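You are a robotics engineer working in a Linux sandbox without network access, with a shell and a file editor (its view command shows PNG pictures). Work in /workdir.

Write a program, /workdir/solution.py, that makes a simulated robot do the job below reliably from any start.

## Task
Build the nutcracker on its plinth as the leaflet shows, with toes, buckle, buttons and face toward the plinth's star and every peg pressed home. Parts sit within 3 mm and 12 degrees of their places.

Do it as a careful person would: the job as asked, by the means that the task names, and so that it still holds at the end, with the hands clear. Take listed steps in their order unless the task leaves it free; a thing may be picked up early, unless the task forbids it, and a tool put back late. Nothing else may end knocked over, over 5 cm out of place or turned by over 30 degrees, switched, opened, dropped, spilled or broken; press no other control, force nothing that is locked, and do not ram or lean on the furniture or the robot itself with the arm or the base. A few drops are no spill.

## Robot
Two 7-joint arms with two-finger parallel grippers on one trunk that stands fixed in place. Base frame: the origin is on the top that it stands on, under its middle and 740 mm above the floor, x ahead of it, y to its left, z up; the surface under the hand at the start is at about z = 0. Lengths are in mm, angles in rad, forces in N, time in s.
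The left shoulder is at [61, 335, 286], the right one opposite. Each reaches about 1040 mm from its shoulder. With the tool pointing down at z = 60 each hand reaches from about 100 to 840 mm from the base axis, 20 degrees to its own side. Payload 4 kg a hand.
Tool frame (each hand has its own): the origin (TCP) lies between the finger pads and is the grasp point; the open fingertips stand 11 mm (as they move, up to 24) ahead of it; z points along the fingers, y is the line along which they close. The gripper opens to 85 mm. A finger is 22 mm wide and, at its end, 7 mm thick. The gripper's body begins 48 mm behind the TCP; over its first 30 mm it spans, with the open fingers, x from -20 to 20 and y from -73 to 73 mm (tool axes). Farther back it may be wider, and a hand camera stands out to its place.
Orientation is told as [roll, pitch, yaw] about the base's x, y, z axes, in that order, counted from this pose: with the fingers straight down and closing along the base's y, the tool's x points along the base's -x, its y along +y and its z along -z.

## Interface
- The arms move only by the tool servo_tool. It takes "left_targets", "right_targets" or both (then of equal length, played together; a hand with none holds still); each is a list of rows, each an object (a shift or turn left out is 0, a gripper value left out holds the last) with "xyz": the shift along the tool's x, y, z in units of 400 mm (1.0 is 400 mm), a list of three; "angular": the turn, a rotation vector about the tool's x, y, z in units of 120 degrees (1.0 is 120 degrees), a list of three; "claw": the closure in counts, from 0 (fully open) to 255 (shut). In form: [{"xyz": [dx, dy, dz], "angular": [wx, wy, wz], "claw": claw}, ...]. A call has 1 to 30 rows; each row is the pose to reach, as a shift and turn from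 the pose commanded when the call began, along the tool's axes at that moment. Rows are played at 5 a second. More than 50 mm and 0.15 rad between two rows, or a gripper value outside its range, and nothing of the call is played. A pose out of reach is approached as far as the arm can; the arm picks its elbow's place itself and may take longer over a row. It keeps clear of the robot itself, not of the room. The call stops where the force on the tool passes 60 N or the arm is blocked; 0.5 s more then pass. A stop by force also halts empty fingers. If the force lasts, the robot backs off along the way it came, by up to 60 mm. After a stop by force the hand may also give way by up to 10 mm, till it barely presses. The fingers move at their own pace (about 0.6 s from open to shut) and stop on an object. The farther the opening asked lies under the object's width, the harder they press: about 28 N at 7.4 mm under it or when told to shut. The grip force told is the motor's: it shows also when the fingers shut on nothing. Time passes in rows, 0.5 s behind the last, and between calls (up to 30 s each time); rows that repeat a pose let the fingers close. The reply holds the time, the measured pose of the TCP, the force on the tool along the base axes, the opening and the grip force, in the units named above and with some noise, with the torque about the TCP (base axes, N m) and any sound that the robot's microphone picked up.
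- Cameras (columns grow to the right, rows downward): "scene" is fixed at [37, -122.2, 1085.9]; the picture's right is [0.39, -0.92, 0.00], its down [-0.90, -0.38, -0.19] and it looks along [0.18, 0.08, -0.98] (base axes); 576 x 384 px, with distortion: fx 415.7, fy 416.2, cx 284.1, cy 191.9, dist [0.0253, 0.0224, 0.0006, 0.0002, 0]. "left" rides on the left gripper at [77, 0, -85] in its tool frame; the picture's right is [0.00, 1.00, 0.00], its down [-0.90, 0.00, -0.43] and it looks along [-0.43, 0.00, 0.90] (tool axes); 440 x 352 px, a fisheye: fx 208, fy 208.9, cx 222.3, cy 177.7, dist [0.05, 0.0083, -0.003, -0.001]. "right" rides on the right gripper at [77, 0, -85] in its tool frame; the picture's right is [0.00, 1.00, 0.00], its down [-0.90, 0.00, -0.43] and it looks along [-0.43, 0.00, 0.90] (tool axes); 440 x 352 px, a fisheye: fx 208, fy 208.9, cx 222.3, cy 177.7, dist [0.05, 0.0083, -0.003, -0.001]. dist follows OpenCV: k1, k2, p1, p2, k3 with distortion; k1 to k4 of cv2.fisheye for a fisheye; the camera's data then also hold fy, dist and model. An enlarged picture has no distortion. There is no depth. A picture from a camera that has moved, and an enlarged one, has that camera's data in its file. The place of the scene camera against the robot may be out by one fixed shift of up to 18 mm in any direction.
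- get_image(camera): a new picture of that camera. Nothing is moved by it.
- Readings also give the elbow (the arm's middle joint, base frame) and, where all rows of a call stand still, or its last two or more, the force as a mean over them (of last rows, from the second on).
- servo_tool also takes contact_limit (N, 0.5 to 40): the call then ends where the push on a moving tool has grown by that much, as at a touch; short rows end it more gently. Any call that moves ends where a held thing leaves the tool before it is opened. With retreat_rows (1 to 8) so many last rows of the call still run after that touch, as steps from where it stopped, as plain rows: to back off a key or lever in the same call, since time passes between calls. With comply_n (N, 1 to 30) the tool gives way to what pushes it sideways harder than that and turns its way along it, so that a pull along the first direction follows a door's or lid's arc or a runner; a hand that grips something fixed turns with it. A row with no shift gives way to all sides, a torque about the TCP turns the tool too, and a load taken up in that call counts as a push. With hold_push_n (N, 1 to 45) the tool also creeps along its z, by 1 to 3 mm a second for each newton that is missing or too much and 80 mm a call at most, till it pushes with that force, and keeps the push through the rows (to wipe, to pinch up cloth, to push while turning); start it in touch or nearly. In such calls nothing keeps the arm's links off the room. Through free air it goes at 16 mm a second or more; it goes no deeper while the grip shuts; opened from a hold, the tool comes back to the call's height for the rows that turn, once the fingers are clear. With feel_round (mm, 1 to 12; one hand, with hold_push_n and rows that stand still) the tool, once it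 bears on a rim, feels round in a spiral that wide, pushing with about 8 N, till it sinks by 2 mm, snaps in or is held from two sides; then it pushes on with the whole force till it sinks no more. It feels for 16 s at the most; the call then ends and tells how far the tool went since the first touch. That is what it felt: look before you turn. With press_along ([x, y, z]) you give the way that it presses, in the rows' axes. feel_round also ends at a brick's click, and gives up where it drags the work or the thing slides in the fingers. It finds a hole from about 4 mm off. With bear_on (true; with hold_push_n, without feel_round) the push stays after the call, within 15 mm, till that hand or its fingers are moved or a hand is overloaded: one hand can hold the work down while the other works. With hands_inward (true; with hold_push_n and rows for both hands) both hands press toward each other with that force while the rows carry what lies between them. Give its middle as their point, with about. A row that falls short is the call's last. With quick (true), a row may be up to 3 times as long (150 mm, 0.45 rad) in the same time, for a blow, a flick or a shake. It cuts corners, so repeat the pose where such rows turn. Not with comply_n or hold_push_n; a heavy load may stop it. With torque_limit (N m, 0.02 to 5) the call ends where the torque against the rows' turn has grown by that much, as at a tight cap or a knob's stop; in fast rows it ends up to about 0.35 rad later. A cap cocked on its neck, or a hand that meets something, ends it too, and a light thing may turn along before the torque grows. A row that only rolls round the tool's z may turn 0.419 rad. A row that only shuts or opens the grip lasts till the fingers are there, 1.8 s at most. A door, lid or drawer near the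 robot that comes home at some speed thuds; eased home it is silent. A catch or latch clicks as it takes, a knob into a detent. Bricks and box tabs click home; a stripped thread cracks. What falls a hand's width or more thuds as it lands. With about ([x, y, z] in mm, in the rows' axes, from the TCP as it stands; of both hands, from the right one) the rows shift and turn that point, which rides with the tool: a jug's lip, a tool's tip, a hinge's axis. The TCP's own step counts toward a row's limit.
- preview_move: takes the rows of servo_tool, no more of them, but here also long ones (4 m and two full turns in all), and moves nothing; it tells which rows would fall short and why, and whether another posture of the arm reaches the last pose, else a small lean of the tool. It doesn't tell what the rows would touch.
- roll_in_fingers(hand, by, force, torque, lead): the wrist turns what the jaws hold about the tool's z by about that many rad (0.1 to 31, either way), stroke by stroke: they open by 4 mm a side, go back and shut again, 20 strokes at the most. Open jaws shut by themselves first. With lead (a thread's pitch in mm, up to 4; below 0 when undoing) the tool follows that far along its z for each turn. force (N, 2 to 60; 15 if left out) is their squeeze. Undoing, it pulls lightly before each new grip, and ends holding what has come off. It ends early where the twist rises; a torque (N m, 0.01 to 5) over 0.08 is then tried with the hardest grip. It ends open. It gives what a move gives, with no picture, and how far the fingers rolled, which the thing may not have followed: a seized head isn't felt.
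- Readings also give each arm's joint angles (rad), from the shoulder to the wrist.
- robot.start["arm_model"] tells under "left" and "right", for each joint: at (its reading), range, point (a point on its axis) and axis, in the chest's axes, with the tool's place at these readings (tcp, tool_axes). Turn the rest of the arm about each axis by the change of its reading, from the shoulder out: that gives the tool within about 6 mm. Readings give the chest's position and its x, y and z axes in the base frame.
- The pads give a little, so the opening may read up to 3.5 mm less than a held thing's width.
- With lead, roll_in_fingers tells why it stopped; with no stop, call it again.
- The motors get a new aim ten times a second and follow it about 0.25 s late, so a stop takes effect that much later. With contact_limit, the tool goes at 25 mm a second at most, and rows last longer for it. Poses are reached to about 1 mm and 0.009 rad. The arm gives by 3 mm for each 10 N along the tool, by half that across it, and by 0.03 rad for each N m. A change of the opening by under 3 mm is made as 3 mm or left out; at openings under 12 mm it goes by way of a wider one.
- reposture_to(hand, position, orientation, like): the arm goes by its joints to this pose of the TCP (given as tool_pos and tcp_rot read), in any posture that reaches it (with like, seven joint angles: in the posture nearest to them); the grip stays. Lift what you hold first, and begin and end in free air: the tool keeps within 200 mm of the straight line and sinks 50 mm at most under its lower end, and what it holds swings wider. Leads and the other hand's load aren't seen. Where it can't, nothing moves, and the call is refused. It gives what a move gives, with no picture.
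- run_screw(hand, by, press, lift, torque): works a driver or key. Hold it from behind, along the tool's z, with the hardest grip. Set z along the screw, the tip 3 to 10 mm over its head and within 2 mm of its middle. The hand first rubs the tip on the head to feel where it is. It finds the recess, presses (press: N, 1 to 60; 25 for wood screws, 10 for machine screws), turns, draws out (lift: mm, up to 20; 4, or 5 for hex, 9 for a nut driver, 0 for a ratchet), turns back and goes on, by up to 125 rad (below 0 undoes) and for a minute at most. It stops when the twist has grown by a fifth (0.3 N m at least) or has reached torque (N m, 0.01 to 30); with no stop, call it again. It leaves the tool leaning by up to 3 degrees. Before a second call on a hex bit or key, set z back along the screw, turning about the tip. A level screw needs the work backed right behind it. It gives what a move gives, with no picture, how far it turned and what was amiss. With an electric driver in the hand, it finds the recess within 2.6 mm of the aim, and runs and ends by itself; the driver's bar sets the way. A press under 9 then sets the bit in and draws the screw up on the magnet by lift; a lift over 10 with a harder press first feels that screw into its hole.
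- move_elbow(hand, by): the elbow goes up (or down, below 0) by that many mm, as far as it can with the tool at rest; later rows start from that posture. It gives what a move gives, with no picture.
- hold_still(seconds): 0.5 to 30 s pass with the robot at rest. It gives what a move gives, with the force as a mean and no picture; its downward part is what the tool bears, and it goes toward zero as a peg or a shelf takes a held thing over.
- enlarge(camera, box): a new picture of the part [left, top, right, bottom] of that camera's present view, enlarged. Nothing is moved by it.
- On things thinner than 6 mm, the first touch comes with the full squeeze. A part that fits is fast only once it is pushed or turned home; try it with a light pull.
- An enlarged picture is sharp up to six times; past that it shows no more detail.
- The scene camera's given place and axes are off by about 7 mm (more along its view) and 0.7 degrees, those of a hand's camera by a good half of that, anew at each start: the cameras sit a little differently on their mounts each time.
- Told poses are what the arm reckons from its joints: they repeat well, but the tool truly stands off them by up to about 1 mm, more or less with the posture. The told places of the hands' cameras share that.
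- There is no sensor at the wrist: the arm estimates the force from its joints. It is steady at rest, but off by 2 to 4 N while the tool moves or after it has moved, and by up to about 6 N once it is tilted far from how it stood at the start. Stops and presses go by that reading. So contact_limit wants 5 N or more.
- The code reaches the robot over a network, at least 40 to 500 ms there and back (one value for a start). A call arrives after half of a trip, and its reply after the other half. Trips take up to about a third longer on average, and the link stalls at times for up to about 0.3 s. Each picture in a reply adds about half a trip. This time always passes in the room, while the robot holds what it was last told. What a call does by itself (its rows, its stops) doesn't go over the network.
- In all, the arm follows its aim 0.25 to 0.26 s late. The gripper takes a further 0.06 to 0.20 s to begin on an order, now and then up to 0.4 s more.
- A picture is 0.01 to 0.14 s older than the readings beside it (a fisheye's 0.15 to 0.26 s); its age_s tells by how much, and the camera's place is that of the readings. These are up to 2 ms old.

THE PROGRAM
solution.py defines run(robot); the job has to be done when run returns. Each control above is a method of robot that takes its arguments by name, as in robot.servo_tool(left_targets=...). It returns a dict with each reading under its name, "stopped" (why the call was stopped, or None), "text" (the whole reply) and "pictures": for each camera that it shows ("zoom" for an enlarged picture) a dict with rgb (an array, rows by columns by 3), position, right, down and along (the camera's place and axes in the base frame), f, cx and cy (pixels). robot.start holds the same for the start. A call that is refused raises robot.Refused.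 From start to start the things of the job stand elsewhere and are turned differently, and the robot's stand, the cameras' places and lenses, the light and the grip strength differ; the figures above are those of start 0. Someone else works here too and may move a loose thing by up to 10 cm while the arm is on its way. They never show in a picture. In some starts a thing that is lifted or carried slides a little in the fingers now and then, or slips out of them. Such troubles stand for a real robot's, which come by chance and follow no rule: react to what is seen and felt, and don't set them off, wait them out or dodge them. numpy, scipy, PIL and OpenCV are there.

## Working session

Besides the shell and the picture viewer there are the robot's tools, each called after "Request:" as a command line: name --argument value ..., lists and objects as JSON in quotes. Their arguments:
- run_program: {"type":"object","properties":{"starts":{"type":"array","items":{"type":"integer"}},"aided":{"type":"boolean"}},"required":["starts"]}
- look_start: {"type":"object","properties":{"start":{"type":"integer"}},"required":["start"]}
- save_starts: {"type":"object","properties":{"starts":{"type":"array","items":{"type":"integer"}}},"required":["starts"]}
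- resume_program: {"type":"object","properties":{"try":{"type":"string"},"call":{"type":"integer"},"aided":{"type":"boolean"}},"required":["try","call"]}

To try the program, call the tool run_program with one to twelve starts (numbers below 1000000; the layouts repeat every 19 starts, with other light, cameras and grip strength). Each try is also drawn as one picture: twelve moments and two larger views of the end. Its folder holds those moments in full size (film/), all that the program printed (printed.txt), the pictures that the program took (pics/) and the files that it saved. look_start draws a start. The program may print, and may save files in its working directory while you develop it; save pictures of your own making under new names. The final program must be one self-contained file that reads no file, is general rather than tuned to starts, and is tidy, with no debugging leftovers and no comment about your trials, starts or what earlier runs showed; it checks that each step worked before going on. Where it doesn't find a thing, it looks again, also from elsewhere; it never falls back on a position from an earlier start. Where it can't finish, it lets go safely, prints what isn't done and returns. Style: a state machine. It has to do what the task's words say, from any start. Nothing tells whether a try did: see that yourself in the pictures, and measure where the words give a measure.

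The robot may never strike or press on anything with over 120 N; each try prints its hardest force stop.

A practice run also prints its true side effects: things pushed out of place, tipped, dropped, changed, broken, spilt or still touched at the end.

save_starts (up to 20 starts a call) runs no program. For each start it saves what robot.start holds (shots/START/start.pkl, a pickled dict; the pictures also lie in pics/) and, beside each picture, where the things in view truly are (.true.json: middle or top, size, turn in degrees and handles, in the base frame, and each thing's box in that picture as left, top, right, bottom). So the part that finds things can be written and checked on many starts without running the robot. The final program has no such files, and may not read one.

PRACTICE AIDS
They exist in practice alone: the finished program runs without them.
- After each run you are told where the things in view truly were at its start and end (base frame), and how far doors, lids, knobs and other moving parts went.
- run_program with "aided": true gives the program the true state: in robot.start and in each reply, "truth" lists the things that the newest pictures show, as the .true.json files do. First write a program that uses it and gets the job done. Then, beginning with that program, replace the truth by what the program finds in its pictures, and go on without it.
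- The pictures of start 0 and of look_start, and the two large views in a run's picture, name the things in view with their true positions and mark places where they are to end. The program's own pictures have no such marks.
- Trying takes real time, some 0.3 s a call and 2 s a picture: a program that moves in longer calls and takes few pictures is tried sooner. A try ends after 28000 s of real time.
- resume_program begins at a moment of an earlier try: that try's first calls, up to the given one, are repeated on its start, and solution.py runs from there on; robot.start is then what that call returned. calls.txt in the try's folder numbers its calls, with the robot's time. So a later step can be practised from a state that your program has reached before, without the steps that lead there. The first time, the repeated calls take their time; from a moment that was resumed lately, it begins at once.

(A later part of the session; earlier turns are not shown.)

```bash
cd /workdir; cat > tab.py <<'E'
import json,pickle,collections
T=collections.defaultdict(list)
for s in range(19):
    th={}
    seen=[]
    for c in ['scene','left','right']:
        d=json.load(open(f'shots/{s}/pics/000_{c}.true.json'))
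        for k in d:
            if k not in('time_s','things'): print(s,k,d[k])
        for t in d['things']:
            key=(t['name'],tuple(t['centre']))
            if key in seen: continue
            seen.append(key)
            T[t['name']].append((s,c,{k:v for k,v in t.items() if k not in('name','box')}))
for n,v in T.items():
    print(n)
    for s,c,t in v: print('  ',s,c,*t.values())
for s in range(19):
    d=pickle.load(open(f'shots/{s}/start.pkl','rb'))
    p=d['pictures']['scene']
    print(s,d['left_tool_pos'],d['right_tool_pos'],d['chest position'],p['position'],p['along'],p['f'],p['rgb'].shape, d['pictures']['left']['f'], d['pictures']['left']['rgb'].shape)
E
python3 tab.py
```

```text
plinth
   0 scene [317.0, -23.0, 12.0] [140.0, 100.0, 24.0] -45.0 0 [0.0, 24.0]
   1 scene [386.0, -29.0, 12.0] [140.0, 100.0, 24.0] -87.0 0 [0.0, 24.0]
   2 scene [202.0, 107.0, 12.0] [140.0, 100.0, 24.0] 125.0 0 [0.0, 24.0]
   3 scene [400.0, -69.0, 12.0] [140.0, 100.0, 24.0] -144.0 0 [0.0, 24.0]
   4 scene [386.0, 37.0, 12.0] [140.0, 100.0, 24.0] 68.0 0 [0.0, 24.0]
   5 scene [235.0, 97.0, 12.0] [140.0, 100.0, 24.0] 56.0 0 [0.0, 24.0]
   6 scene [328.0, -62.0, 12.0] [140.0, 100.0, 24.0] 28.0 0 [0.0, 24.0]
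   7 scene [369.0, -91.0, 12.0] [140.0, 100.0, 24.0] 71.0 0 [0.0, 24.0]
   8 scene [310.0, -78.0, 12.0] [140.0, 100.0, 24.0] -29.0 0 [0.0, 24.0]
   9 scene [402.0, -2.0, 12.0] [140.0, 100.0, 24.0] 178.0 0 [0.0, 24.0]
   10 scene [431.0, 4.0, 12.0] [140.0, 100.0, 24.0] -61.0 0 [0.0, 24.0]
   11 scene [312.0, -14.0, 12.0] [140.0, 100.0, 24.0] 10.0 0 [0.0, 24.0]
   12 scene [296.0, -17.0, 12.0] [140.0, 100.0, 24.0] 12.0 0 [0.0, 24.0]
   13 scene [336.0, -77.0, 12.0] [140.0, 100.0, 24.0] -177.0 0 [0.0, 24.0]
   14 scene [398.0, 4.0, 12.0] [140.0, 100.0, 24.0] -22.0 0 [0.0, 24.0]
   15 scene [347.0, -26.0, 12.0] [140.0, 100.0, 24.0] -169.0 0 [0.0, 24.0]
   16 scene [368.0, 128.0, 12.0] [140.0, 100.0, 24.0] 177.0 0 [0.0, 24.0]
   17 scene [312.0, -38.0, 12.0] [140.0, 100.0, 24.0] 42.0 0 [0.0, 24.0]
   18 scene [343.0, 40.0, 12.0] [140.0, 100.0, 24.0] -12.0 0 [0.0, 24.0]
belted waist
   0 scene [345.0, 176.0, 28.0] [62.0, 42.0, 26.0] -42.0 0 [15.0, 41.0]
   1 scene [394.0, 262.0, 28.0] [62.0, 42.0, 26.0] 75.0 0 [15.0, 41.0]
   2 scene [275.0, 378.0, 28.0] [62.0, 42.0, 26.0] 13.0 0 [15.0, 41.0]
   3 scene [299.0, 190.0, 28.0] [62.0, 42.0, 26.0] -14.0 0 [15.0, 41.0]
   4 scene [366.0, 357.0, 28.0] [62.0, 42.0, 26.0] 127.0 0 [15.0, 41.0]
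   5 scene [216.0, 285.0, 28.0] [62.0, 42.0, 26.0] 29.0 0 [15.0, 41.0]
   6 scene [277.0, 163.0, 28.0] [62.0, 42.0, 26.0] -139.0 0 [15.0, 41.0]
   7 scene [270.0, 135.0, 28.0] [62.0, 42.0, 26.0] -90.0 0 [15.0, 41.0]
   8 scene [200.0, 216.0, 23.0] [62.0, 42.0, 26.0] 57.0 24 [-3.0, 49.0]
   9 scene [297.0, 411.0, 28.0] [62.0, 42.0, 26.0] 126.0 0 [15.0, 41.0]
   10 scene [253.0, 197.0, 24.0] [62.0, 42.0, 26.0] -180.0 23 [0.0, 48.0]
   11 scene [350.0, 180.0, 28.0] [62.0, 42.0, 26.0] -93.0 0 [15.0, 41.0]
   12 scene [253.0, 262.0, 23.0] [62.0, 42.0, 26.0] 78.0 32 [-3.0, 49.0]
   13 scene [347.0, 163.0, 28.0] [62.0, 42.0, 26.0] -179.0 0 [15.0, 41.0]
   14 scene [343.0, 179.0, 28.0] [62.0, 42.0, 26.0] -38.0 0 [15.0, 41.0]
   15 scene [380.0, 176.0, 28.0] [62.0, 42.0, 26.0] -20.0 0 [15.0, 41.0]
   16 scene [343.0, 419.0, 28.0] [62.0, 42.0, 26.0] 91.0 0 [15.0, 41.0]
   17 scene [270.0, 185.0, 28.0] [62.0, 42.0, 26.0] -90.0 0 [15.0, 41.0]
   18 scene [275.0, 291.0, 28.0] [62.0, 42.0, 26.0] -127.0 0 [15.0, 41.0]
bent arm
   0 scene [419.0, -242.0, 54.0] [34.0, 45.0, 49.0] -87.0 2 [29.0, 79.0]
   1 scene [422.0, -241.0, 54.0] [34.0, 45.0, 49.0] -90.0 2 [29.0, 79.0]
   2 scene [326.0, -150.0, 54.0] [34.0, 45.0, 49.0] -93.0 2 [29.0, 79.0]
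   3 scene [425.0, -233.0, 54.0] [34.0, 45.0, 49.0] -87.0 2 [29.0, 79.0]
   4 scene [422.0, -141.0, 54.0] [34.0, 45.0, 49.0] -90.0 2 [29.0, 79.0]
   5 scene [372.0, -141.0, 54.0] [34.0, 45.0, 49.0] -90.0 2 [29.0, 79.0]
   6 scene [397.0, -290.0, 54.0] [34.0, 45.0, 49.0] -89.0 2 [29.0, 79.0]
   7 scene [372.0, -291.0, 54.0] [34.0, 45.0, 49.0] -90.0 2 [29.0, 79.0]
   8 scene [372.0, -241.0, 54.0] [34.0, 45.0, 49.0] -90.0 2 [29.0, 79.0]
   9 scene [438.0, -164.0, 54.0] [34.0, 45.0, 49.0] -90.0 2 [29.0, 79.0]
   10 scene [422.0, -241.0, 54.0] [34.0, 45.0, 49.0] -90.0 2 [29.0, 79.0]
   11 scene [424.0, -249.0, 54.0] [34.0, 45.0, 49.0] -87.0 2 [29.0, 79.0]
   12 scene [422.0, -191.0, 54.0] [34.0, 45.0, 49.0] -90.0 2 [29.0, 79.0]
   13 scene [447.0, -298.0, 54.0] [34.0, 45.0, 49.0] -92.0 2 [29.0, 79.0]
   14 scene [427.0, -248.0, 54.0] [34.0, 45.0, 49.0] -92.0 2 [29.0, 79.0]
   15 scene [422.0, -241.0, 54.0] [34.0, 45.0, 49.0] -90.0 2 [29.0, 79.0]
   16 scene [422.0, -41.0, 54.0] [34.0, 45.0, 49.0] -90.0 2 [29.0, 79.0]
   17 scene [358.0, -239.0, 54.0] [34.0, 45.0, 49.0] -84.0 2 [29.0, 79.0]
   18 scene [368.0, -175.0, 54.0] [34.0, 45.0, 49.0] -89.0 2 [29.0, 79.0]
straight arm
   0 scene [437.0, -308.0, 49.0] [34.0, 18.0, 60.0] -87.0 1 [19.0, 79.0]
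   1 scene [435.0, -308.0, 49.0] [34.0, 18.0, 60.0] -90.0 1 [19.0, 79.0]
   2 scene [336.0, -217.0, 49.0] [34.0, 18.0, 60.0] -93.0 1 [19.0, 79.0]
   3 scene [442.0, -299.0, 49.0] [34.0, 18.0, 60.0] -87.0 1 [19.0, 79.0]
   4 scene [435.0, -209.0, 49.0] [34.0, 18.0, 60.0] -90.0 1 [19.0, 79.0]
   5 scene [385.0, -209.0, 49.0] [34.0, 18.0, 60.0] -90.0 1 [19.0, 79.0]
   6 scene [411.0, -357.0, 49.0] [34.0, 18.0, 60.0] -89.0 1 [19.0, 79.0]
   7 scene [385.0, -358.0, 49.0] [34.0, 18.0, 60.0] -90.0 1 [19.0, 79.0]
   8 scene [385.0, -308.0, 49.0] [34.0, 18.0, 60.0] -90.0 1 [19.0, 79.0]
   9 scene [452.0, -231.0, 49.0] [34.0, 18.0, 60.0] -90.0 1 [19.0, 79.0]
   10 scene [435.0, -308.0, 49.0] [34.0, 18.0, 60.0] -90.0 1 [19.0, 79.0]
   11 scene [441.0, -315.0, 49.0] [34.0, 18.0, 60.0] -87.0 1 [19.0, 79.0]
   12 scene [435.0, -258.0, 49.0] [34.0, 18.0, 60.0] -90.0 1 [19.0, 79.0]
   13 scene [457.0, -366.0, 49.0] [34.0, 18.0, 60.0] -92.0 1 [19.0, 79.0]
   14 scene [438.0, -316.0, 49.0] [34.0, 18.0, 60.0] -92.0 1 [19.0, 79.0]
   15 scene [435.0, -309.0, 49.0] [34.0, 18.0, 60.0] -90.0 1 [19.0, 79.0]
   16 scene [435.0, -109.0, 49.0] [34.0, 18.0, 60.0] -90.0 1 [19.0, 79.0]
   17 scene [379.0, -304.0, 49.0] [34.0, 18.0, 60.0] -84.0 1 [19.0, 79.0]
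   18 scene [382.0, -242.0, 49.0] [34.0, 18.0, 60.0] -89.0 1 [19.0, 79.0]
long staff
   0 scene [443.0, -414.0, 96.0] [14.0, 14.0, 186.0] -87.0 0 [3.0, 189.0]
   1 scene [435.0, -415.0, 96.0] [14.0, 14.0, 186.0] -90.0 0 [3.0, 189.0]
   2 scene [331.0, -324.0, 96.0] [14.0, 14.0, 186.0] -93.0 0 [3.0, 189.0]
   3 scene [448.0, -405.0, 96.0] [14.0, 14.0, 186.0] -87.0 0 [3.0, 189.0]
   4 scene [435.0, -315.0, 96.0] [14.0, 14.0, 186.0] -90.0 0 [3.0, 189.0]
   5 scene [385.0, -315.0, 96.0] [14.0, 14.0, 186.0] -90.0 0 [3.0, 189.0]
   6 scene [412.0, -463.0, 96.0] [14.0, 14.0, 186.0] -89.0 0 [3.0, 189.0]
   7 scene [386.0, -465.0, 96.0] [14.0, 14.0, 186.0] -90.0 0 [3.0, 189.0]
   8 scene [386.0, -415.0, 96.0] [14.0, 14.0, 186.0] -90.0 0 [3.0, 189.0]
   9 scene [453.0, -337.0, 96.0] [14.0, 14.0, 186.0] -90.0 0 [3.0, 189.0]
   10 scene [435.0, -415.0, 96.0] [14.0, 14.0, 186.0] -90.0 0 [3.0, 189.0]
   11 scene [447.0, -421.0, 96.0] [14.0, 14.0, 186.0] -87.0 0 [3.0, 189.0]
   12 scene [435.0, -365.0, 96.0] [14.0, 14.0, 186.0] -90.0 0 [3.0, 189.0]
   13 scene [453.0, -472.0, 96.0] [14.0, 14.0, 186.0] -92.0 0 [3.0, 189.0]
   14 scene [435.0, -422.0, 96.0] [14.0, 14.0, 186.0] -92.0 0 [3.0, 189.0]
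   15 scene [436.0, -415.0, 96.0] [14.0, 14.0, 186.0] -90.0 0 [3.0, 189.0]
   16 scene [435.0, -215.0, 96.0] [14.0, 14.0, 186.0] -90.0 0 [3.0, 189.0]
   17 scene [391.0, -410.0, 96.0] [14.0, 14.0, 186.0] -84.0 0 [3.0, 189.0]
   18 scene [383.0, -348.0, 96.0] [14.0, 14.0, 186.0] -89.0 0 [3.0, 189.0]
booted leg
   0 scene [190.0, 388.0, 10.0] [22.0, 33.0, 82.0] 97.0 89 [-3.0, 24.0]
   0 scene [306.0, 267.0, 46.0] [22.0, 33.0, 82.0] -95.0 0 [5.0, 87.0]
   1 scene [195.0, 405.0, 10.0] [22.0, 33.0, 82.0] 44.0 89 [-3.0, 24.0]
   1 scene [309.0, 285.0, 46.0] [22.0, 33.0, 82.0] -90.0 0 [5.0, 87.0]
   2 scene [38.0, 467.0, 10.0] [22.0, 33.0, 82.0] -46.0 89 [-3.0, 24.0]
   2 scene [209.0, 385.0, 46.0] [22.0, 33.0, 82.0] -90.0 0 [5.0, 87.0]
   3 scene [301.0, 339.0, 46.0] [22.0, 33.0, 82.0] -85.0 0 [5.0, 87.0]
   3 scene [306.0, 279.0, 46.0] [22.0, 33.0, 82.0] -85.0 0 [5.0, 87.0]
   4 scene [172.0, 188.0, 10.0] [22.0, 33.0, 82.0] -143.0 89 [-3.0, 24.0]
   4 scene [212.0, 322.0, 10.0] [22.0, 33.0, 82.0] -97.0 90 [-3.0, 23.0]
   5 scene [184.0, 350.0, 10.0] [22.0, 33.0, 82.0] -167.0 89 [-3.0, 24.0]
   5 scene [260.0, 385.0, 46.0] [22.0, 33.0, 82.0] -90.0 0 [5.0, 87.0]
   6 scene [216.0, 338.0, 10.0] [22.0, 33.0, 82.0] -9.0 89 [-3.0, 24.0]
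   6 scene [264.0, 234.0, 46.0] [22.0, 33.0, 82.0] -91.0 0 [5.0, 87.0]
   7 scene [138.0, 87.0, 10.0] [22.0, 33.0, 82.0] -145.0 89 [-3.0, 24.0]
   7 scene [259.0, 235.0, 46.0] [22.0, 33.0, 82.0] -90.0 0 [5.0, 87.0]
   8 scene [197.0, 332.0, 10.0] [22.0, 33.0, 82.0] 12.0 89 [-3.0, 24.0]
   8 scene [259.0, 285.0, 46.0] [22.0, 33.0, 82.0] -90.0 0 [5.0, 87.0]
   9 scene [217.0, 220.0, 10.0] [22.0, 33.0, 82.0] 162.0 89 [-3.0, 24.0]
   9 scene [205.0, 299.0, 12.0] [22.0, 33.0, 82.0] -89.0 102 [-13.0, 36.0]
   10 scene [221.0, 372.0, 10.0] [22.0, 33.0, 82.0] 32.0 89 [-3.0, 24.0]
   10 scene [309.0, 285.0, 46.0] [22.0, 33.0, 82.0] -90.0 0 [5.0, 87.0]
   11 scene [251.0, 200.0, 11.0] [22.0, 33.0, 82.0] 59.0 89 [-1.0, 23.0]
   11 scene [308.0, 260.0, 46.0] [22.0, 33.0, 82.0] -90.0 0 [5.0, 87.0]
   12 scene [249.0, 354.0, 10.0] [22.0, 33.0, 82.0] 12.0 89 [-3.0, 24.0]
   12 scene [309.0, 335.0, 46.0] [22.0, 33.0, 82.0] -90.0 0 [5.0, 87.0]
   13 scene [233.0, 123.0, 10.0] [22.0, 33.0, 82.0] 13.0 89 [-3.0, 24.0]
   13 scene [309.0, 235.0, 46.0] [22.0, 33.0, 82.0] -90.0 0 [5.0, 87.0]
   14 scene [228.0, 192.0, 10.0] [22.0, 33.0, 82.0] -156.0 89 [-3.0, 24.0]
   14 scene [309.0, 285.0, 46.0] [22.0, 33.0, 82.0] -90.0 0 [5.0, 87.0]
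   15 scene [174.0, 147.0, 10.0] [22.0, 33.0, 82.0] 150.0 89 [-3.0, 24.0]
   15 scene [310.0, 285.0, 46.0] [22.0, 33.0, 82.0] -90.0 0 [5.0, 87.0]
   16 scene [199.0, 309.0, 10.0] [22.0, 33.0, 82.0] -159.0 89 [-3.0, 24.0]
   16 scene [220.0, 452.0, 10.0] [22.0, 33.0, 82.0] -110.0 90 [-3.0, 23.0]
   17 scene [196.0, 308.0, 10.0] [22.0, 33.0, 82.0] 6.0 89 [-3.0, 24.0]
   17 scene [260.0, 285.0, 46.0] [22.0, 33.0, 82.0] -90.0 0 [5.0, 87.0]
   18 scene [259.0, 395.0, 46.0] [22.0, 33.0, 82.0] -90.0 0 [5.0, 87.0]
   18 scene [150.0, 357.0, 10.0] [22.0, 33.0, 82.0] -100.0 90 [-3.0, 23.0]
buttoned coat
   0 scene [413.0, 154.0, 34.0] [62.0, 40.0, 58.0] -95.0 0 [5.0, 63.0]
   1 scene [425.0, 181.0, 34.0] [62.0, 40.0, 58.0] -90.0 0 [5.0, 63.0]
   2 scene [325.0, 281.0, 34.0] [62.0, 40.0, 58.0] -90.0 0 [5.0, 63.0]
   3 scene [429.0, 185.0, 34.0] [62.0, 40.0, 58.0] -85.0 0 [5.0, 63.0]
   4 scene [506.0, 210.0, 27.0] [62.0, 40.0, 58.0] 86.0 30 [-9.0, 62.0]
   5 scene [375.0, 281.0, 34.0] [62.0, 40.0, 58.0] -90.0 0 [5.0, 63.0]
   6 scene [377.0, 128.0, 34.0] [62.0, 40.0, 58.0] -91.0 0 [5.0, 63.0]
   7 scene [375.0, 131.0, 34.0] [62.0, 40.0, 58.0] -90.0 0 [5.0, 63.0]
   8 scene [375.0, 181.0, 34.0] [62.0, 40.0, 58.0] -90.0 0 [5.0, 63.0]
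   9 scene [446.0, 158.0, 20.0] [62.0, 40.0, 58.0] 161.0 90 [0.0, 40.0]
   10 scene [425.0, 181.0, 34.0] [62.0, 40.0, 58.0] -90.0 0 [5.0, 63.0]
   11 scene [423.0, 155.0, 34.0] [62.0, 40.0, 58.0] -90.0 0 [5.0, 63.0]
   12 scene [425.0, 231.0, 34.0] [62.0, 40.0, 58.0] -90.0 0 [5.0, 63.0]
   13 scene [425.0, 131.0, 34.0] [62.0, 40.0, 58.0] -90.0 0 [5.0, 63.0]
   14 scene [425.0, 181.0, 34.0] [62.0, 40.0, 58.0] -90.0 0 [5.0, 63.0]
   15 scene [543.0, 260.0, 20.0] [62.0, 40.0, 58.0] -103.0 90 [0.0, 40.0]
   16 scene [426.0, 382.0, 34.0] [62.0, 40.0, 58.0] -91.0 0 [5.0, 63.0]
   17 scene [375.0, 181.0, 34.0] [62.0, 40.0, 58.0] -90.0 0 [5.0, 63.0]
   18 scene [374.0, 126.0, 20.0] [62.0, 40.0, 58.0] -10.0 90 [0.0, 40.0]
bearded head
   0 scene [469.0, 414.0, 17.0] [34.0, 34.0, 50.0] 161.0 90 [0.0, 34.0]
   1 scene [588.0, 329.0, 17.0] [34.0, 34.0, 50.0] 165.0 90 [-6.0, 40.0]
   2 scene [350.0, 553.0, 17.0] [34.0, 34.0, 50.0] 176.0 90 [-7.0, 41.0]
   3 scene [442.0, 63.0, 17.0] [34.0, 34.0, 50.0] 2.0 90 [-4.0, 38.0]
   4 scene [346.0, 537.0, 17.0] [34.0, 34.0, 50.0] 2.0 90 [-7.0, 41.0]
   5 scene [475.0, 463.0, 17.0] [34.0, 34.0, 50.0] -83.0 90 [0.0, 34.0]
   6 scene [531.0, 325.0, 25.0] [34.0, 34.0, 50.0] -119.0 180 [0.0, 50.0]
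   7 scene [510.0, 288.0, 17.0] [34.0, 34.0, 50.0] -65.0 90 [0.0, 34.0]
   8 scene [375.0, 330.0, 30.0] [34.0, 34.0, 50.0] -90.0 0 [5.0, 55.0]
   9 scene [479.0, 534.0, 17.0] [34.0, 34.0, 50.0] 75.0 90 [-7.0, 41.0]
   10 scene [540.0, 245.0, 17.0] [34.0, 34.0, 50.0] -88.0 90 [0.0, 35.0]
   11 scene [623.0, 237.0, 17.0] [34.0, 34.0, 50.0] 61.0 90 [0.0, 34.0]
   12 scene [478.0, 473.0, 17.0] [34.0, 34.0, 50.0] 96.0 90 [-3.0, 36.0]
   13 scene [510.0, 453.0, 17.0] [34.0, 34.0, 50.0] 57.0 90 [-7.0, 41.0]
   14 scene [551.0, 248.0, 17.0] [34.0, 34.0, 50.0] 110.0 90 [0.0, 34.0]
   15 scene [425.0, 330.0, 30.0] [34.0, 34.0, 50.0] -90.0 0 [5.0, 55.0]
   16 scene [428.0, 531.0, 30.0] [34.0, 34.0, 50.0] -91.0 0 [5.0, 55.0]
   17 scene [375.0, 330.0, 30.0] [34.0, 34.0, 50.0] -90.0 0 [5.0, 55.0]
   18 scene [502.0, 455.0, 17.0] [34.0, 34.0, 50.0] 149.0 90 [0.0, 34.0]
tall hat
   0 scene [154.0, -192.0, 20.0] [40.0, 40.0, 52.0] -118.0 89 [-4.0, 44.0]
   1 scene [199.0, -241.0, 20.0] [40.0, 40.0, 52.0] -164.0 89 [-9.0, 49.0]
   2 scene [136.0, -176.0, 20.0] [40.0, 40.0, 52.0] 84.0 89 [-9.0, 48.0]
   3 scene [210.0, -183.0, 20.0] [40.0, 40.0, 52.0] 179.0 89 [-7.0, 47.0]
   4 scene [235.0, -112.0, 20.0] [40.0, 40.0, 52.0] -92.0 89 [-3.0, 43.0]
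   5 scene [165.0, -82.0, 20.0] [40.0, 40.0, 52.0] -4.0 89 [-9.0, 48.0]
   6 scene [160.0, -322.0, 20.0] [40.0, 40.0, 52.0] -168.0 89 [-4.0, 44.0]
   7 scene [157.0, -333.0, 20.0] [40.0, 40.0, 52.0] -177.0 89 [-2.0, 42.0]
   8 scene [142.0, -211.0, 20.0] [40.0, 40.0, 52.0] -62.0 89 [-1.0, 40.0]
   9 scene [229.0, -104.0, 20.0] [40.0, 40.0, 52.0] 109.0 89 [-2.0, 42.0]
   10 scene [227.0, -200.0, 20.0] [40.0, 40.0, 52.0] 151.0 89 [-8.0, 47.0]
   11 scene [317.0, -243.0, 31.0] [40.0, 40.0, 52.0] -87.0 0 [5.0, 57.0]
   12 scene [119.0, -201.0, 20.0] [40.0, 40.0, 52.0] 175.0 89 [-1.0, 40.0]
   13 scene [304.0, -209.0, 20.0] [40.0, 40.0, 52.0] 176.0 89 [-1.0, 40.0]
   14 scene [250.0, -184.0, 20.0] [40.0, 40.0, 52.0] 169.0 89 [-4.0, 43.0]
   15 scene [315.0, -230.0, 31.0] [40.0, 40.0, 52.0] -90.0 0 [5.0, 57.0]
   16 scene [160.0, -230.0, 20.0] [40.0, 40.0, 52.0] -91.0 89 [-9.0, 49.0]
   17 scene [164.0, -256.0, 20.0] [40.0, 40.0, 52.0] 160.0 89 [-8.0, 47.0]
   18 scene [121.0, -233.0, 20.0] [40.0, 40.0, 52.0] 10.0 89 [-8.0, 48.0]
hat plume
   0 scene [215.0, -328.0, 8.0] [15.0, 15.0, 36.0] -118.0 90 [0.0, 15.0]
   1 scene [222.0, -333.0, 8.0] [15.0, 15.0, 36.0] -82.0 90 [0.0, 15.0]
   2 scene [146.0, -279.0, 8.0] [15.0, 15.0, 36.0] -36.0 90 [0.0, 15.0]
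   3 scene [245.0, -368.0, 8.0] [15.0, 15.0, 36.0] 154.0 90 [0.0, 15.0]
   4 scene [315.0, -290.0, 24.0] [15.0, 15.0, 36.0] -90.0 0 [6.0, 42.0]
   5 scene [177.0, -240.0, 8.0] [15.0, 15.0, 36.0] 19.0 90 [0.0, 15.0]
   6 scene [188.0, -422.0, 8.0] [15.0, 15.0, 36.0] -31.0 90 [0.0, 15.0]
   7 scene [180.0, -382.0, 8.0] [15.0, 15.0, 36.0] -137.0 90 [0.0, 15.0]
   8 scene [198.0, -343.0, 7.0] [15.0, 15.0, 36.0] 62.0 90 [-1.0, 16.0]
   9 scene [232.0, -307.0, 8.0] [15.0, 15.0, 36.0] -35.0 90 [0.0, 15.0]
   10 scene [248.0, -422.0, 8.0] [15.0, 15.0, 36.0] -138.0 90 [0.0, 15.0]
   11 scene [258.0, -364.0, 8.0] [15.0, 15.0, 36.0] -140.0 90 [0.0, 15.0]
   12 scene [252.0, -377.0, 8.0] [15.0, 15.0, 36.0] -48.0 90 [0.0, 15.0]
   13 scene [245.0, -455.0, 8.0] [15.0, 15.0, 36.0] -135.0 90 [0.0, 15.0]
   14 scene [252.0, -399.0, 8.0] [15.0, 15.0, 36.0] -47.0 90 [0.0, 15.0]
   15 scene [253.0, -331.0, 8.0] [15.0, 15.0, 36.0] 158.0 90 [0.0, 15.0]
   16 scene [315.0, -190.0, 24.0] [15.0, 15.0, 36.0] -90.0 0 [6.0, 42.0]
   17 scene [201.0, -364.0, 8.0] [15.0, 15.0, 36.0] 159.0 90 [0.0, 15.0]
   18 scene [165.0, -277.0, 8.0] [15.0, 15.0, 36.0] -121.0 90 [0.0, 15.0]
toy drum
   0 scene [317.0, -316.0, 23.0] [30.0, 30.0, 36.0] -87.0 0 [5.0, 41.0]
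   1 scene [315.0, -310.0, 23.0] [30.0, 30.0, 36.0] -90.0 0 [5.0, 41.0]
   2 scene [216.0, -213.0, 23.0] [30.0, 30.0, 36.0] -93.0 0 [5.0, 41.0]
   3 scene [168.0, -336.0, 18.0] [30.0, 30.0, 36.0] -100.0 0 [0.0, 36.0]
   4 scene [127.0, -246.0, 18.0] [30.0, 30.0, 36.0] -31.0 0 [0.0, 36.0]
   5 scene [265.0, -210.0, 23.0] [30.0, 30.0, 36.0] -90.0 0 [5.0, 41.0]
   6 scene [53.0, -451.0, 18.0] [30.0, 30.0, 36.0] -63.0 0 [0.0, 36.0]
   7 scene [265.0, -360.0, 23.0] [30.0, 30.0, 36.0] -90.0 0 [5.0, 41.0]
   8 scene [182.0, -417.0, 15.0] [30.0, 30.0, 36.0] -87.0 90 [-2.0, 32.0]
   9 scene [185.0, -223.0, 18.0] [30.0, 30.0, 36.0] 65.0 0 [0.0, 36.0]
   10 scene [184.0, -332.0, 18.0] [30.0, 30.0, 36.0] 88.0 0 [0.0, 36.0]
   11 scene [176.0, -348.0, 18.0] [30.0, 30.0, 36.0] 23.0 0 [0.0, 36.0]
   12 scene [315.0, -260.0, 23.0] [30.0, 30.0, 36.0] -90.0 0 [5.0, 41.0]
   13 scene [205.0, -377.0, 18.0] [30.0, 30.0, 36.0] 73.0 0 [0.0, 36.0]
   14 scene [222.0, -340.0, 15.0] [30.0, 30.0, 36.0] -94.0 90 [-2.0, 32.0]
   15 scene [157.0, -343.0, 18.0] [30.0, 30.0, 36.0] 113.0 0 [0.0, 36.0]
   16 scene [164.0, -134.0, 18.0] [30.0, 30.0, 36.0] -102.0 0 [0.0, 36.0]
   17 scene [260.0, -318.0, 23.0] [30.0, 30.0, 36.0] -84.0 0 [5.0, 41.0]
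   18 scene [168.0, -325.0, 15.0] [30.0, 30.0, 36.0] 89.0 90 [-2.0, 32.0]
nutcracker leaflet
   0 scene [621.0, -4.0, 133.0] [420.0, 193.0, 265.0] -90.0 0 [0.0, 265.0]
   1 scene [627.0, 59.0, 133.0] [420.0, 193.0, 265.0] -91.0 0 [0.0, 265.0]
   2 scene [519.0, 118.0, 133.0] [420.0, 193.0, 265.0] -90.0 0 [0.0, 265.0]
   3 scene [616.0, -46.0, 133.0] [420.0, 193.0, 265.0] -90.0 0 [0.0, 265.0]
   4 scene [625.0, 65.0, 133.0] [420.0, 193.0, 265.0] -90.0 0 [0.0, 265.0]
   5 scene [577.0, 75.0, 133.0] [420.0, 193.0, 265.0] -91.0 0 [0.0, 265.0]
   6 scene [575.0, -85.0, 133.0] [420.0, 193.0, 265.0] -90.0 0 [0.0, 265.0]
   7 scene [569.0, -68.0, 133.0] [420.0, 193.0, 265.0] -86.0 0 [0.0, 265.0]
   8 scene [575.0, 12.0, 133.0] [420.0, 193.0, 265.0] -92.0 0 [0.0, 265.0]
   9 scene [632.0, 79.0, 133.0] [420.0, 193.0, 265.0] -90.0 0 [0.0, 265.0]
   10 scene [625.0, 4.0, 133.0] [420.0, 193.0, 265.0] -90.0 0 [0.0, 265.0]
   11 scene [625.0, -35.0, 133.0] [420.0, 193.0, 265.0] -90.0 0 [0.0, 265.0]
   12 scene [614.0, 63.0, 133.0] [420.0, 193.0, 265.0] -93.0 0 [0.0, 265.0]
   13 scene [632.0, -94.0, 133.0] [420.0, 193.0, 265.0] -90.0 0 [0.0, 265.0]
   14 scene [622.0, -13.0, 133.0] [420.0, 193.0, 265.0] -92.0 0 [0.0, 265.0]
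   15 scene [611.0, -48.0, 133.0] [420.0, 193.0, 265.0] -90.0 0 [0.0, 265.0]
   16 scene [626.0, 232.0, 133.0] [420.0, 193.0, 265.0] -88.0 0 [0.0, 265.0]
   17 scene [566.0, -11.0, 133.0] [420.0, 193.0, 265.0] -88.0 0 [0.0, 265.0]
   18 scene [559.0, 35.0, 133.0] [420.0, 193.0, 265.0] -87.0 0 [0.0, 265.0]
body board
   0 scene [369.0, 227.0, 8.0] [270.0, 220.0, 15.0] -95.0 0 [0.0, 15.0]
   1 scene [375.0, 250.0, 8.0] [270.0, 220.0, 15.0] -90.0 0 [0.0, 15.0]
   2 scene [275.0, 350.0, 8.0] [270.0, 220.0, 15.0] -90.0 0 [0.0, 15.0]
   3 scene [374.0, 250.0, 8.0] [270.0, 220.0, 15.0] -85.0 0 [0.0, 15.0]
   4 scene [375.0, 350.0, 8.0] [270.0, 220.0, 15.0] -90.0 0 [0.0, 15.0]
   5 scene [325.0, 350.0, 8.0] [270.0, 220.0, 15.0] -90.0 0 [0.0, 15.0]
   6 scene [329.0, 197.0, 8.0] [270.0, 220.0, 15.0] -91.0 0 [0.0, 15.0]
   7 scene [325.0, 200.0, 8.0] [270.0, 220.0, 15.0] -90.0 0 [0.0, 15.0]
   8 scene [325.0, 250.0, 8.0] [270.0, 220.0, 15.0] -90.0 0 [0.0, 15.0]
   9 scene [385.0, 350.0, 8.0] [270.0, 220.0, 15.0] -90.0 0 [0.0, 15.0]
   10 scene [375.0, 250.0, 8.0] [270.0, 220.0, 15.0] -90.0 0 [0.0, 15.0]
   11 scene [373.0, 224.0, 8.0] [270.0, 220.0, 15.0] -90.0 0 [0.0, 15.0]
   12 scene [375.0, 300.0, 8.0] [270.0, 220.0, 15.0] -90.0 0 [0.0, 15.0]
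   13 scene [375.0, 200.0, 8.0] [270.0, 220.0, 15.0] -90.0 0 [0.0, 15.0]
   14 scene [375.0, 250.0, 8.0] [270.0, 220.0, 15.0] -90.0 0 [0.0, 15.0]
   15 scene [375.0, 250.0, 8.0] [270.0, 220.0, 15.0] -90.0 0 [0.0, 15.0]
   16 scene [377.0, 451.0, 8.0] [270.0, 220.0, 15.0] -91.0 0 [0.0, 15.0]
   17 scene [325.0, 250.0, 8.0] [270.0, 220.0, 15.0] -90.0 0 [0.0, 15.0]
   18 scene [325.0, 300.0, 8.0] [270.0, 220.0, 15.0] -90.0 0 [0.0, 15.0]
head board
   0 scene [378.0, -323.0, 37.0] [270.0, 220.0, 73.0] -87.0 0 [0.0, 73.0]
   1 scene [375.0, -320.0, 37.0] [270.0, 220.0, 73.0] -90.0 0 [0.0, 73.0]
   2 scene [275.0, -226.0, 37.0] [270.0, 220.0, 73.0] -93.0 0 [0.0, 73.0]
   3 scene [383.0, -314.0, 37.0] [270.0, 220.0, 73.0] -87.0 0 [0.0, 73.0]
   4 scene [375.0, -220.0, 37.0] [270.0, 220.0, 73.0] -90.0 0 [0.0, 73.0]
   5 scene [325.0, -220.0, 37.0] [270.0, 220.0, 73.0] -90.0 0 [0.0, 73.0]
   6 scene [351.0, -369.0, 37.0] [270.0, 220.0, 73.0] -89.0 0 [0.0, 73.0]
   7 scene [325.0, -370.0, 37.0] [270.0, 220.0, 73.0] -90.0 0 [0.0, 73.0]
   8 scene [325.0, -320.0, 37.0] [270.0, 220.0, 73.0] -90.0 0 [0.0, 73.0]
   9 scene [392.0, -242.0, 37.0] [270.0, 220.0, 73.0] -90.0 0 [0.0, 73.0]
   10 scene [375.0, -320.0, 37.0] [270.0, 220.0, 73.0] -90.0 0 [0.0, 73.0]
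   11 scene [382.0, -329.0, 37.0] [270.0, 220.0, 73.0] -87.0 0 [0.0, 73.0]
   12 scene [375.0, -270.0, 37.0] [270.0, 220.0, 73.0] -90.0 0 [0.0, 73.0]
   13 scene [397.0, -375.0, 37.0] [270.0, 220.0, 73.0] -92.0 0 [0.0, 73.0]
   14 scene [378.0, -325.0, 37.0] [270.0, 220.0, 73.0] -92.0 0 [0.0, 73.0]
   15 scene [375.0, -320.0, 37.0] [270.0, 220.0, 73.0] -90.0 0 [0.0, 73.0]
   16 scene [375.0, -120.0, 37.0] [270.0, 220.0, 73.0] -90.0 0 [0.0, 73.0]
   17 scene [320.0, -322.0, 37.0] [270.0, 220.0, 73.0] -84.0 0 [0.0, 73.0]
   18 scene [322.0, -254.0, 37.0] [270.0, 220.0, 73.0] -89.0 0 [0.0, 73.0]
0 [446.5, 112.2, 286.9] [359.3, -286.5, 346.9] [0.1, 0.1, 285.8] [  37.  -122.2 1085.9] [ 0.1779  0.0753 -0.9812] 415.7 (384, 576, 3) 208.0 (352, 440, 3)
1 [452.7, 83.4, 285.7] [479.8, -255.8, 281.8] [-0.0, 0.1, 285.6] [ -28.   -16.8 1033.5] [ 0.3094  0.0121 -0.9509] 501.4 (384, 576, 3) 208.0 (352, 440, 3)
2 [529.8, 391.6, 303.1] [442.0, -126.7, 311.4] [0.2, 0.3, 285.9] [-149.7 -334.3  882.3] [ 0.3909  0.4627 -0.7957] 366.5 (384, 576, 3) 208.0 (352, 440, 3)
3 [453.1, 77.6, 348.5] [477.4, -337.1, 273.7] [-0.1, -0.1, 285.7] [-36.8 137.7 969.8] [ 0.4299 -0.2019 -0.88  ] 513.1 (384, 576, 3) 208.0 (352, 440, 3)
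4 [488.6, 237.7, 251.8] [440.0, -133.2, 331.9] [0.0, -0.1, 285.7] [-174.2  252.2 1360.4] [ 0.3555 -0.0914 -0.9302] 513.1 (384, 576, 3) 208.0 (352, 440, 3)
5 [457.9, 292.3, 322.4] [453.0, -77.0, 330.1] [0.0, 0.0, 285.6] [  18.5  226.5 1085.1] [ 0.2773 -0.1678 -0.946 ] 502.8 (384, 576, 3) 208.0 (352, 440, 3)
6 [542.6, 35.6, 289.5] [431.8, -449.0, 245.8] [-0.0, 0.0, 285.7] [ -419.6 -1116.2   365.5] [ 0.591   0.7775 -0.2151] 513.1 (384, 576, 3) 208.0 (352, 440, 3)
7 [542.9, -15.6, 295.5] [423.3, -393.4, 279.1] [-0.1, 0.2, 285.7] [-178.5  299.4  918.5] [ 0.4505 -0.3914 -0.8024] 432.6 (384, 576, 3) 208.0 (352, 440, 3)
8 [536.7, 87.0, 278.0] [468.7, -435.2, 317.6] [-0.0, 0.0, 285.7] [ -712.  -1024.7  1166. ] [ 0.5691  0.551  -0.6103] 513.1 (384, 576, 3) 208.0 (352, 440, 3)
9 [426.5, 172.1, 266.3] [420.9, -187.3, 330.6] [0.1, -0.1, 286.1] [-158.8 -935.9  825.4] [ 0.3581  0.7407 -0.5685] 513.1 (384, 576, 3) 208.0 (352, 440, 3)
10 [439.9, 135.0, 348.8] [458.0, -293.2, 261.4] [0.0, 0.1, 285.6] [ -39.9 -146.1 1006.2] [ 0.3324  0.1    -0.9378] 440.4 (384, 576, 3) 208.0 (352, 440, 3)
11 [367.3, 84.2, 333.1] [459.9, -289.4, 323.9] [0.1, 0.2, 285.8] [ 101.9 -246.3 1012.6] [ 0.2018  0.2143 -0.9557] 430.1 (384, 576, 3) 208.0 (352, 440, 3)
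12 [427.8, 168.9, 293.4] [474.8, -264.4, 342.3] [-0.1, -0.1, 285.8] [  27.5  -25.7 1120.3] [ 0.1478 -0.0293 -0.9886] 351.2 (384, 576, 3) 208.0 (352, 440, 3)
13 [456.4, 56.4, 263.7] [425.3, -338.2, 315.8] [-0.1, -0.2, 285.9] [  47.3 -118.7 1099.2] [ 0.2577  0.0431 -0.9653] 504.5 (384, 576, 3) 208.0 (352, 440, 3)
14 [432.4, 157.7, 340.2] [456.8, -294.7, 353.9] [-0.1, 0.0, 285.7] [ 101.2 -226.  1018.8] [ 0.2358  0.1337 -0.9626] 397.5 (384, 576, 3) 208.0 (352, 440, 3)
15 [445.8, 110.5, 276.7] [473.2, -267.9, 252.8] [0.0, -0.0, 285.7] [ 40.5  72.2 975.8] [ 0.313  -0.1104 -0.9433] 513.1 (384, 576, 3) 208.0 (352, 440, 3)
16 [464.7, 280.9, 350.3] [445.1, -117.6, 337.5] [0.0, 0.1, 285.9] [ -77.8 -309.8  927. ] [ 0.3525  0.3358 -0.8735] 314.9 (384, 576, 3) 208.0 (352, 440, 3)
17 [535.8, 88.4, 278.0] [435.3, -325.7, 334.8] [-0.1, -0.0, 285.7] [ -719.8 -1044.7   973.3] [ 0.5978  0.6118 -0.518 ] 513.1 (384, 576, 3) 208.0 (352, 440, 3)
18 [417.5, 192.4, 306.9] [419.6, -187.8, 320.9] [0.1, 0.0, 285.7] [ -596.4 -1081.5  1084.1] [ 0.4889  0.6535 -0.5779] 513.1 (384, 576, 3) 208.0 (352, 440, 3)
```

```bash
cd /workdir; cat > mont.py <<'E'
import sys
from PIL import Image
def mont(files,out,cols,scale=1):
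    ims=[Image.open(f).convert('RGB') for f in files]
    w=int(max(i.width for i in ims)*scale);h=int(max(i.height for i in ims)*scale)
    rows=(len(ims)+cols-1)//cols
    M=Image.new('RGB',(w*cols,h*rows))
    for k,i in enumerate(ims):
        M.paste(i.resize((int(i.width*scale),int(i.height*scale)),Image.LANCZOS),((k%cols)*w,(k//cols)*h))
    M.save(out)
if __name__=='__main__':
    mont(sys.argv[4:],sys.argv[1],int(sys.argv[2]),float(sys.argv[3]))
E
mkdir -p v; python3 mont.py v/a.png 3 1 $(for s in 0 1 2 3 4 5 6 7 8; do echo shots/$s/pics/000_scene.png; done);  python3 mont.py v/b.png 3 1 $(for s in 9 10 11 12 13 14 15 16 17 18; do echo shots/$s/pics/000_scene.png; done)
```

```text
(no output)
```

View /workdir/v/a.png

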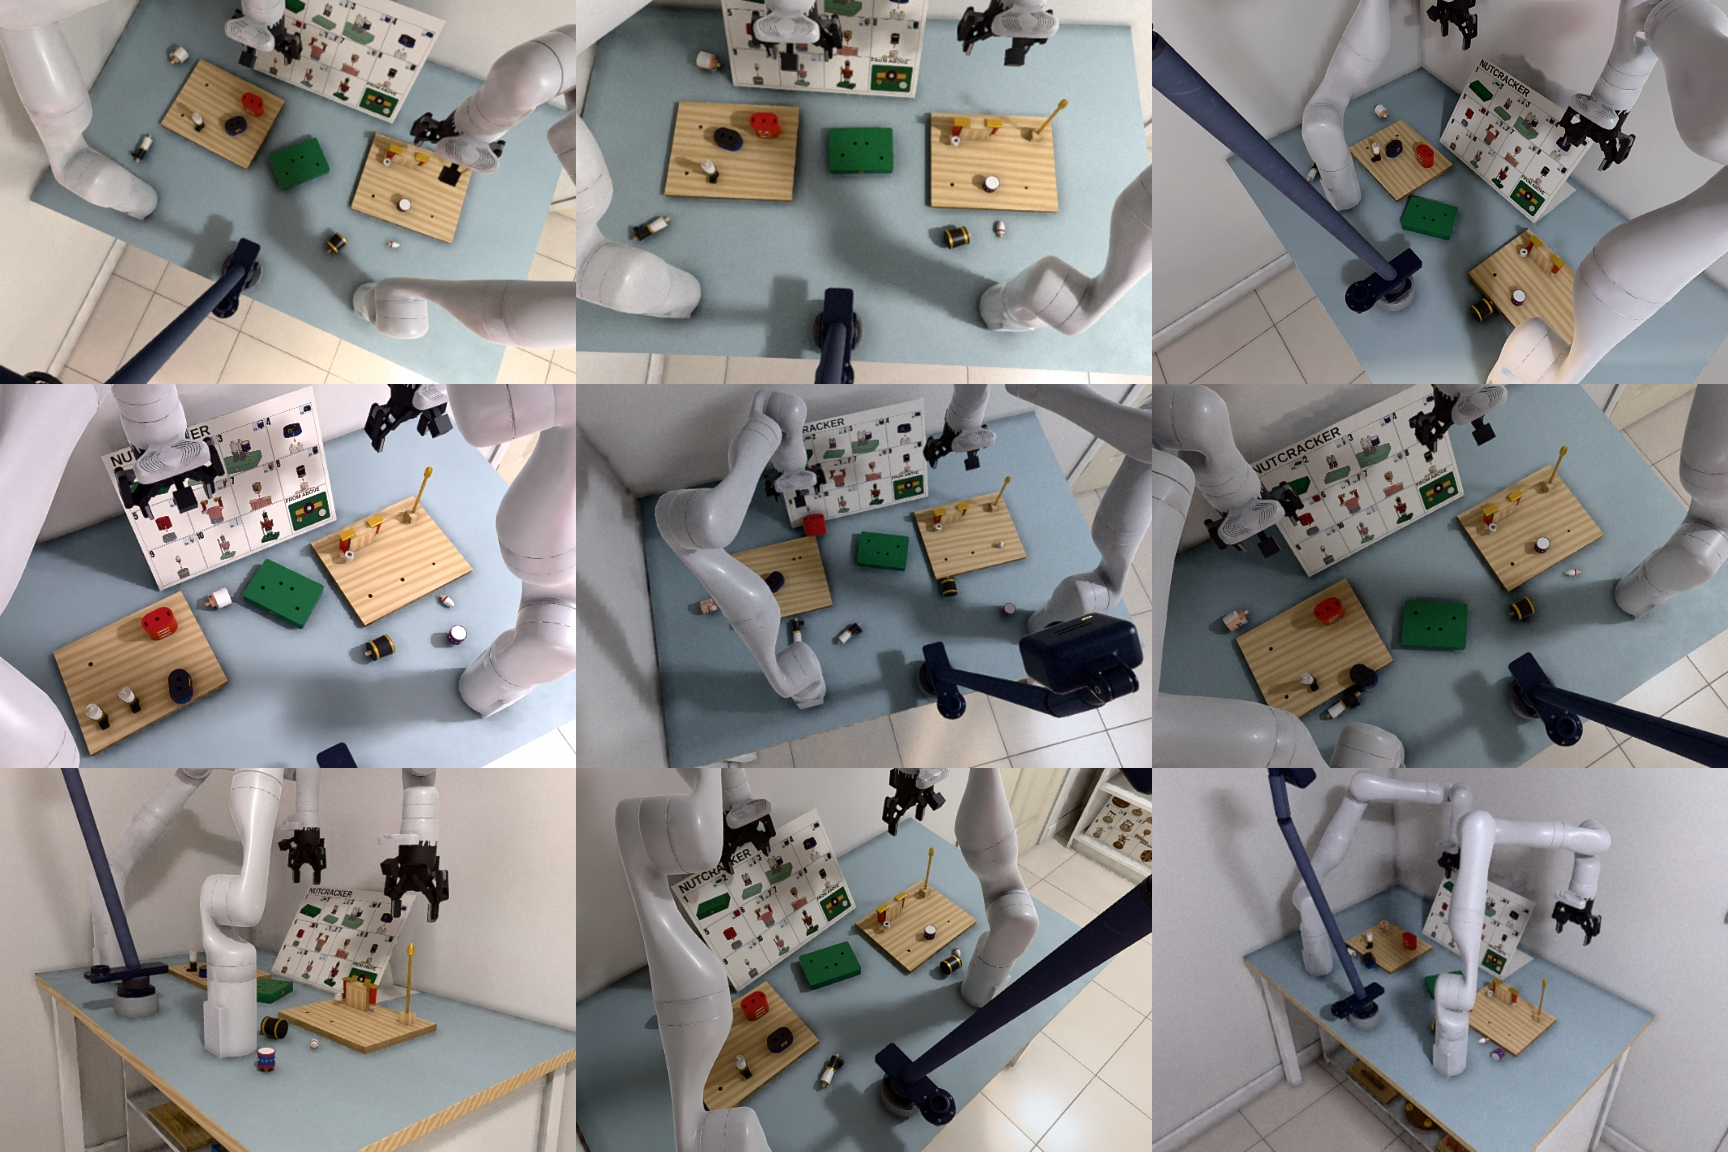

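```bash
cd /workdir; cat > lib0.py <<'E'
import numpy as np, time
from scipy.spatial.transform import Rotation as Rot
from PIL import Image
R0=np.diag([-1.,1.,-1.])
def rpy2R(r): return Rot.from_euler('xyz',r).as_matrix()@R0
def R2rpy(R): return Rot.from_matrix(R@R0).as_euler('xyz')
class Bot:
    def __init__(s,robot):
        s.r=robot; s.last=robot.start
        s.cmd={h:(np.array(robot.start[h+'_tool_pos'],float),rpy2R(robot.start[h+'_tcp_rot'])) for h in('left','right')}
    def meas(s,h): return np.array(s.last[h+'_tool_pos']),rpy2R(s.last[h+'_tcp_rot'])
    def move(s,h,p,R=None,claw=None,step=45,astep=0.14,**kw):
        p0,Ra=s.cmd[h]; p=np.array(p,float)
        if R is None: R=Ra
        rv=Rot.from_matrix(Ra.T@R).as_rotvec()
        n=max(1,int(np.ceil(max(np.linalg.norm(p-p0)/step,np.linalg.norm(rv)/astep))))
        poses=[(p0+(p-p0)*k/n,Ra@Rot.from_rotvec(rv*k/n).as_matrix()) for k in range(1,n+1)]
        for i in range(0,n,30):
            pc,Rc=s.cmd[h]; rows=[]
            for q,Q in poses[i:i+30]:
                row={'xyz':list(Rc.T@(q-pc)/400),'angular':list(Rot.from_matrix(Rc.T@Q).as_rotvec()/np.radians(120))}
                if claw is not None: row['claw']=claw
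                rows.append(row)
            s.last=s.r.servo_tool(**{h+'_targets':rows},**kw)
            s.cmd[h]=poses[i:i+30][-1]
            if s.last['stopped']:
                print('STOP',s.last['stopped']); s.cmd[h]=s.meas(h); break
        return s.last
def look_R(d,up_hint):
    """tool rotation so that the camera looks along d, with picture-up nearest up_hint"""
    d=np.array(d,float);d/=np.linalg.norm(d)
    dn=-np.array(up_hint,float);dn-=d*(dn@d);dn/=np.linalg.norm(dn)
    rt=np.cross(dn,d)
    C=np.array([[0,1,0],[-0.902,0,-0.432],[-0.432,0,0.902]]).T
    return np.array([rt,dn,d]).T@C.T
CAM=np.array([77,0,-85.])
E
cat > solution.py <<'E'
import sys; sys.path.insert(0,'/workdir')
E
cat lib0.py > solution.py; cat >> solution.py <<'E'
def run(robot):
    b=Bot(robot)
    print(robot.start['truth'])
    r=b.move('left',[380,250,350])
    print(r['text']); print(r.keys(), r['pictures'].keys())
    r=robot.enlarge(camera='scene',box=[140,0,360,110])
    print(r['text']); print({k:v for k,v in r['pictures']['zoom'].items() if k!='rgb'}, r['pictures']['zoom']['rgb'].shape)
    # leaflet close up
    R=rpy2R([0,-0.5,0])
    r=b.move('left',[450,59,260],R)
    print(r['text'])
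    r=robot.get_image(camera='left')
    print(r['text'])
    for box in ([60,20,380,300],[90,40,220,170],[220,40,350,170],[90,150,220,280],[220,150,350,280]):
        r=robot.enlarge(camera='left',box=box)
        print(r['text']); print({k:v for k,v in r['pictures']['zoom'].items() if k!='rgb'}, r['pictures']['zoom']['rgb'].shape)
E
```

```text
(no output)
```

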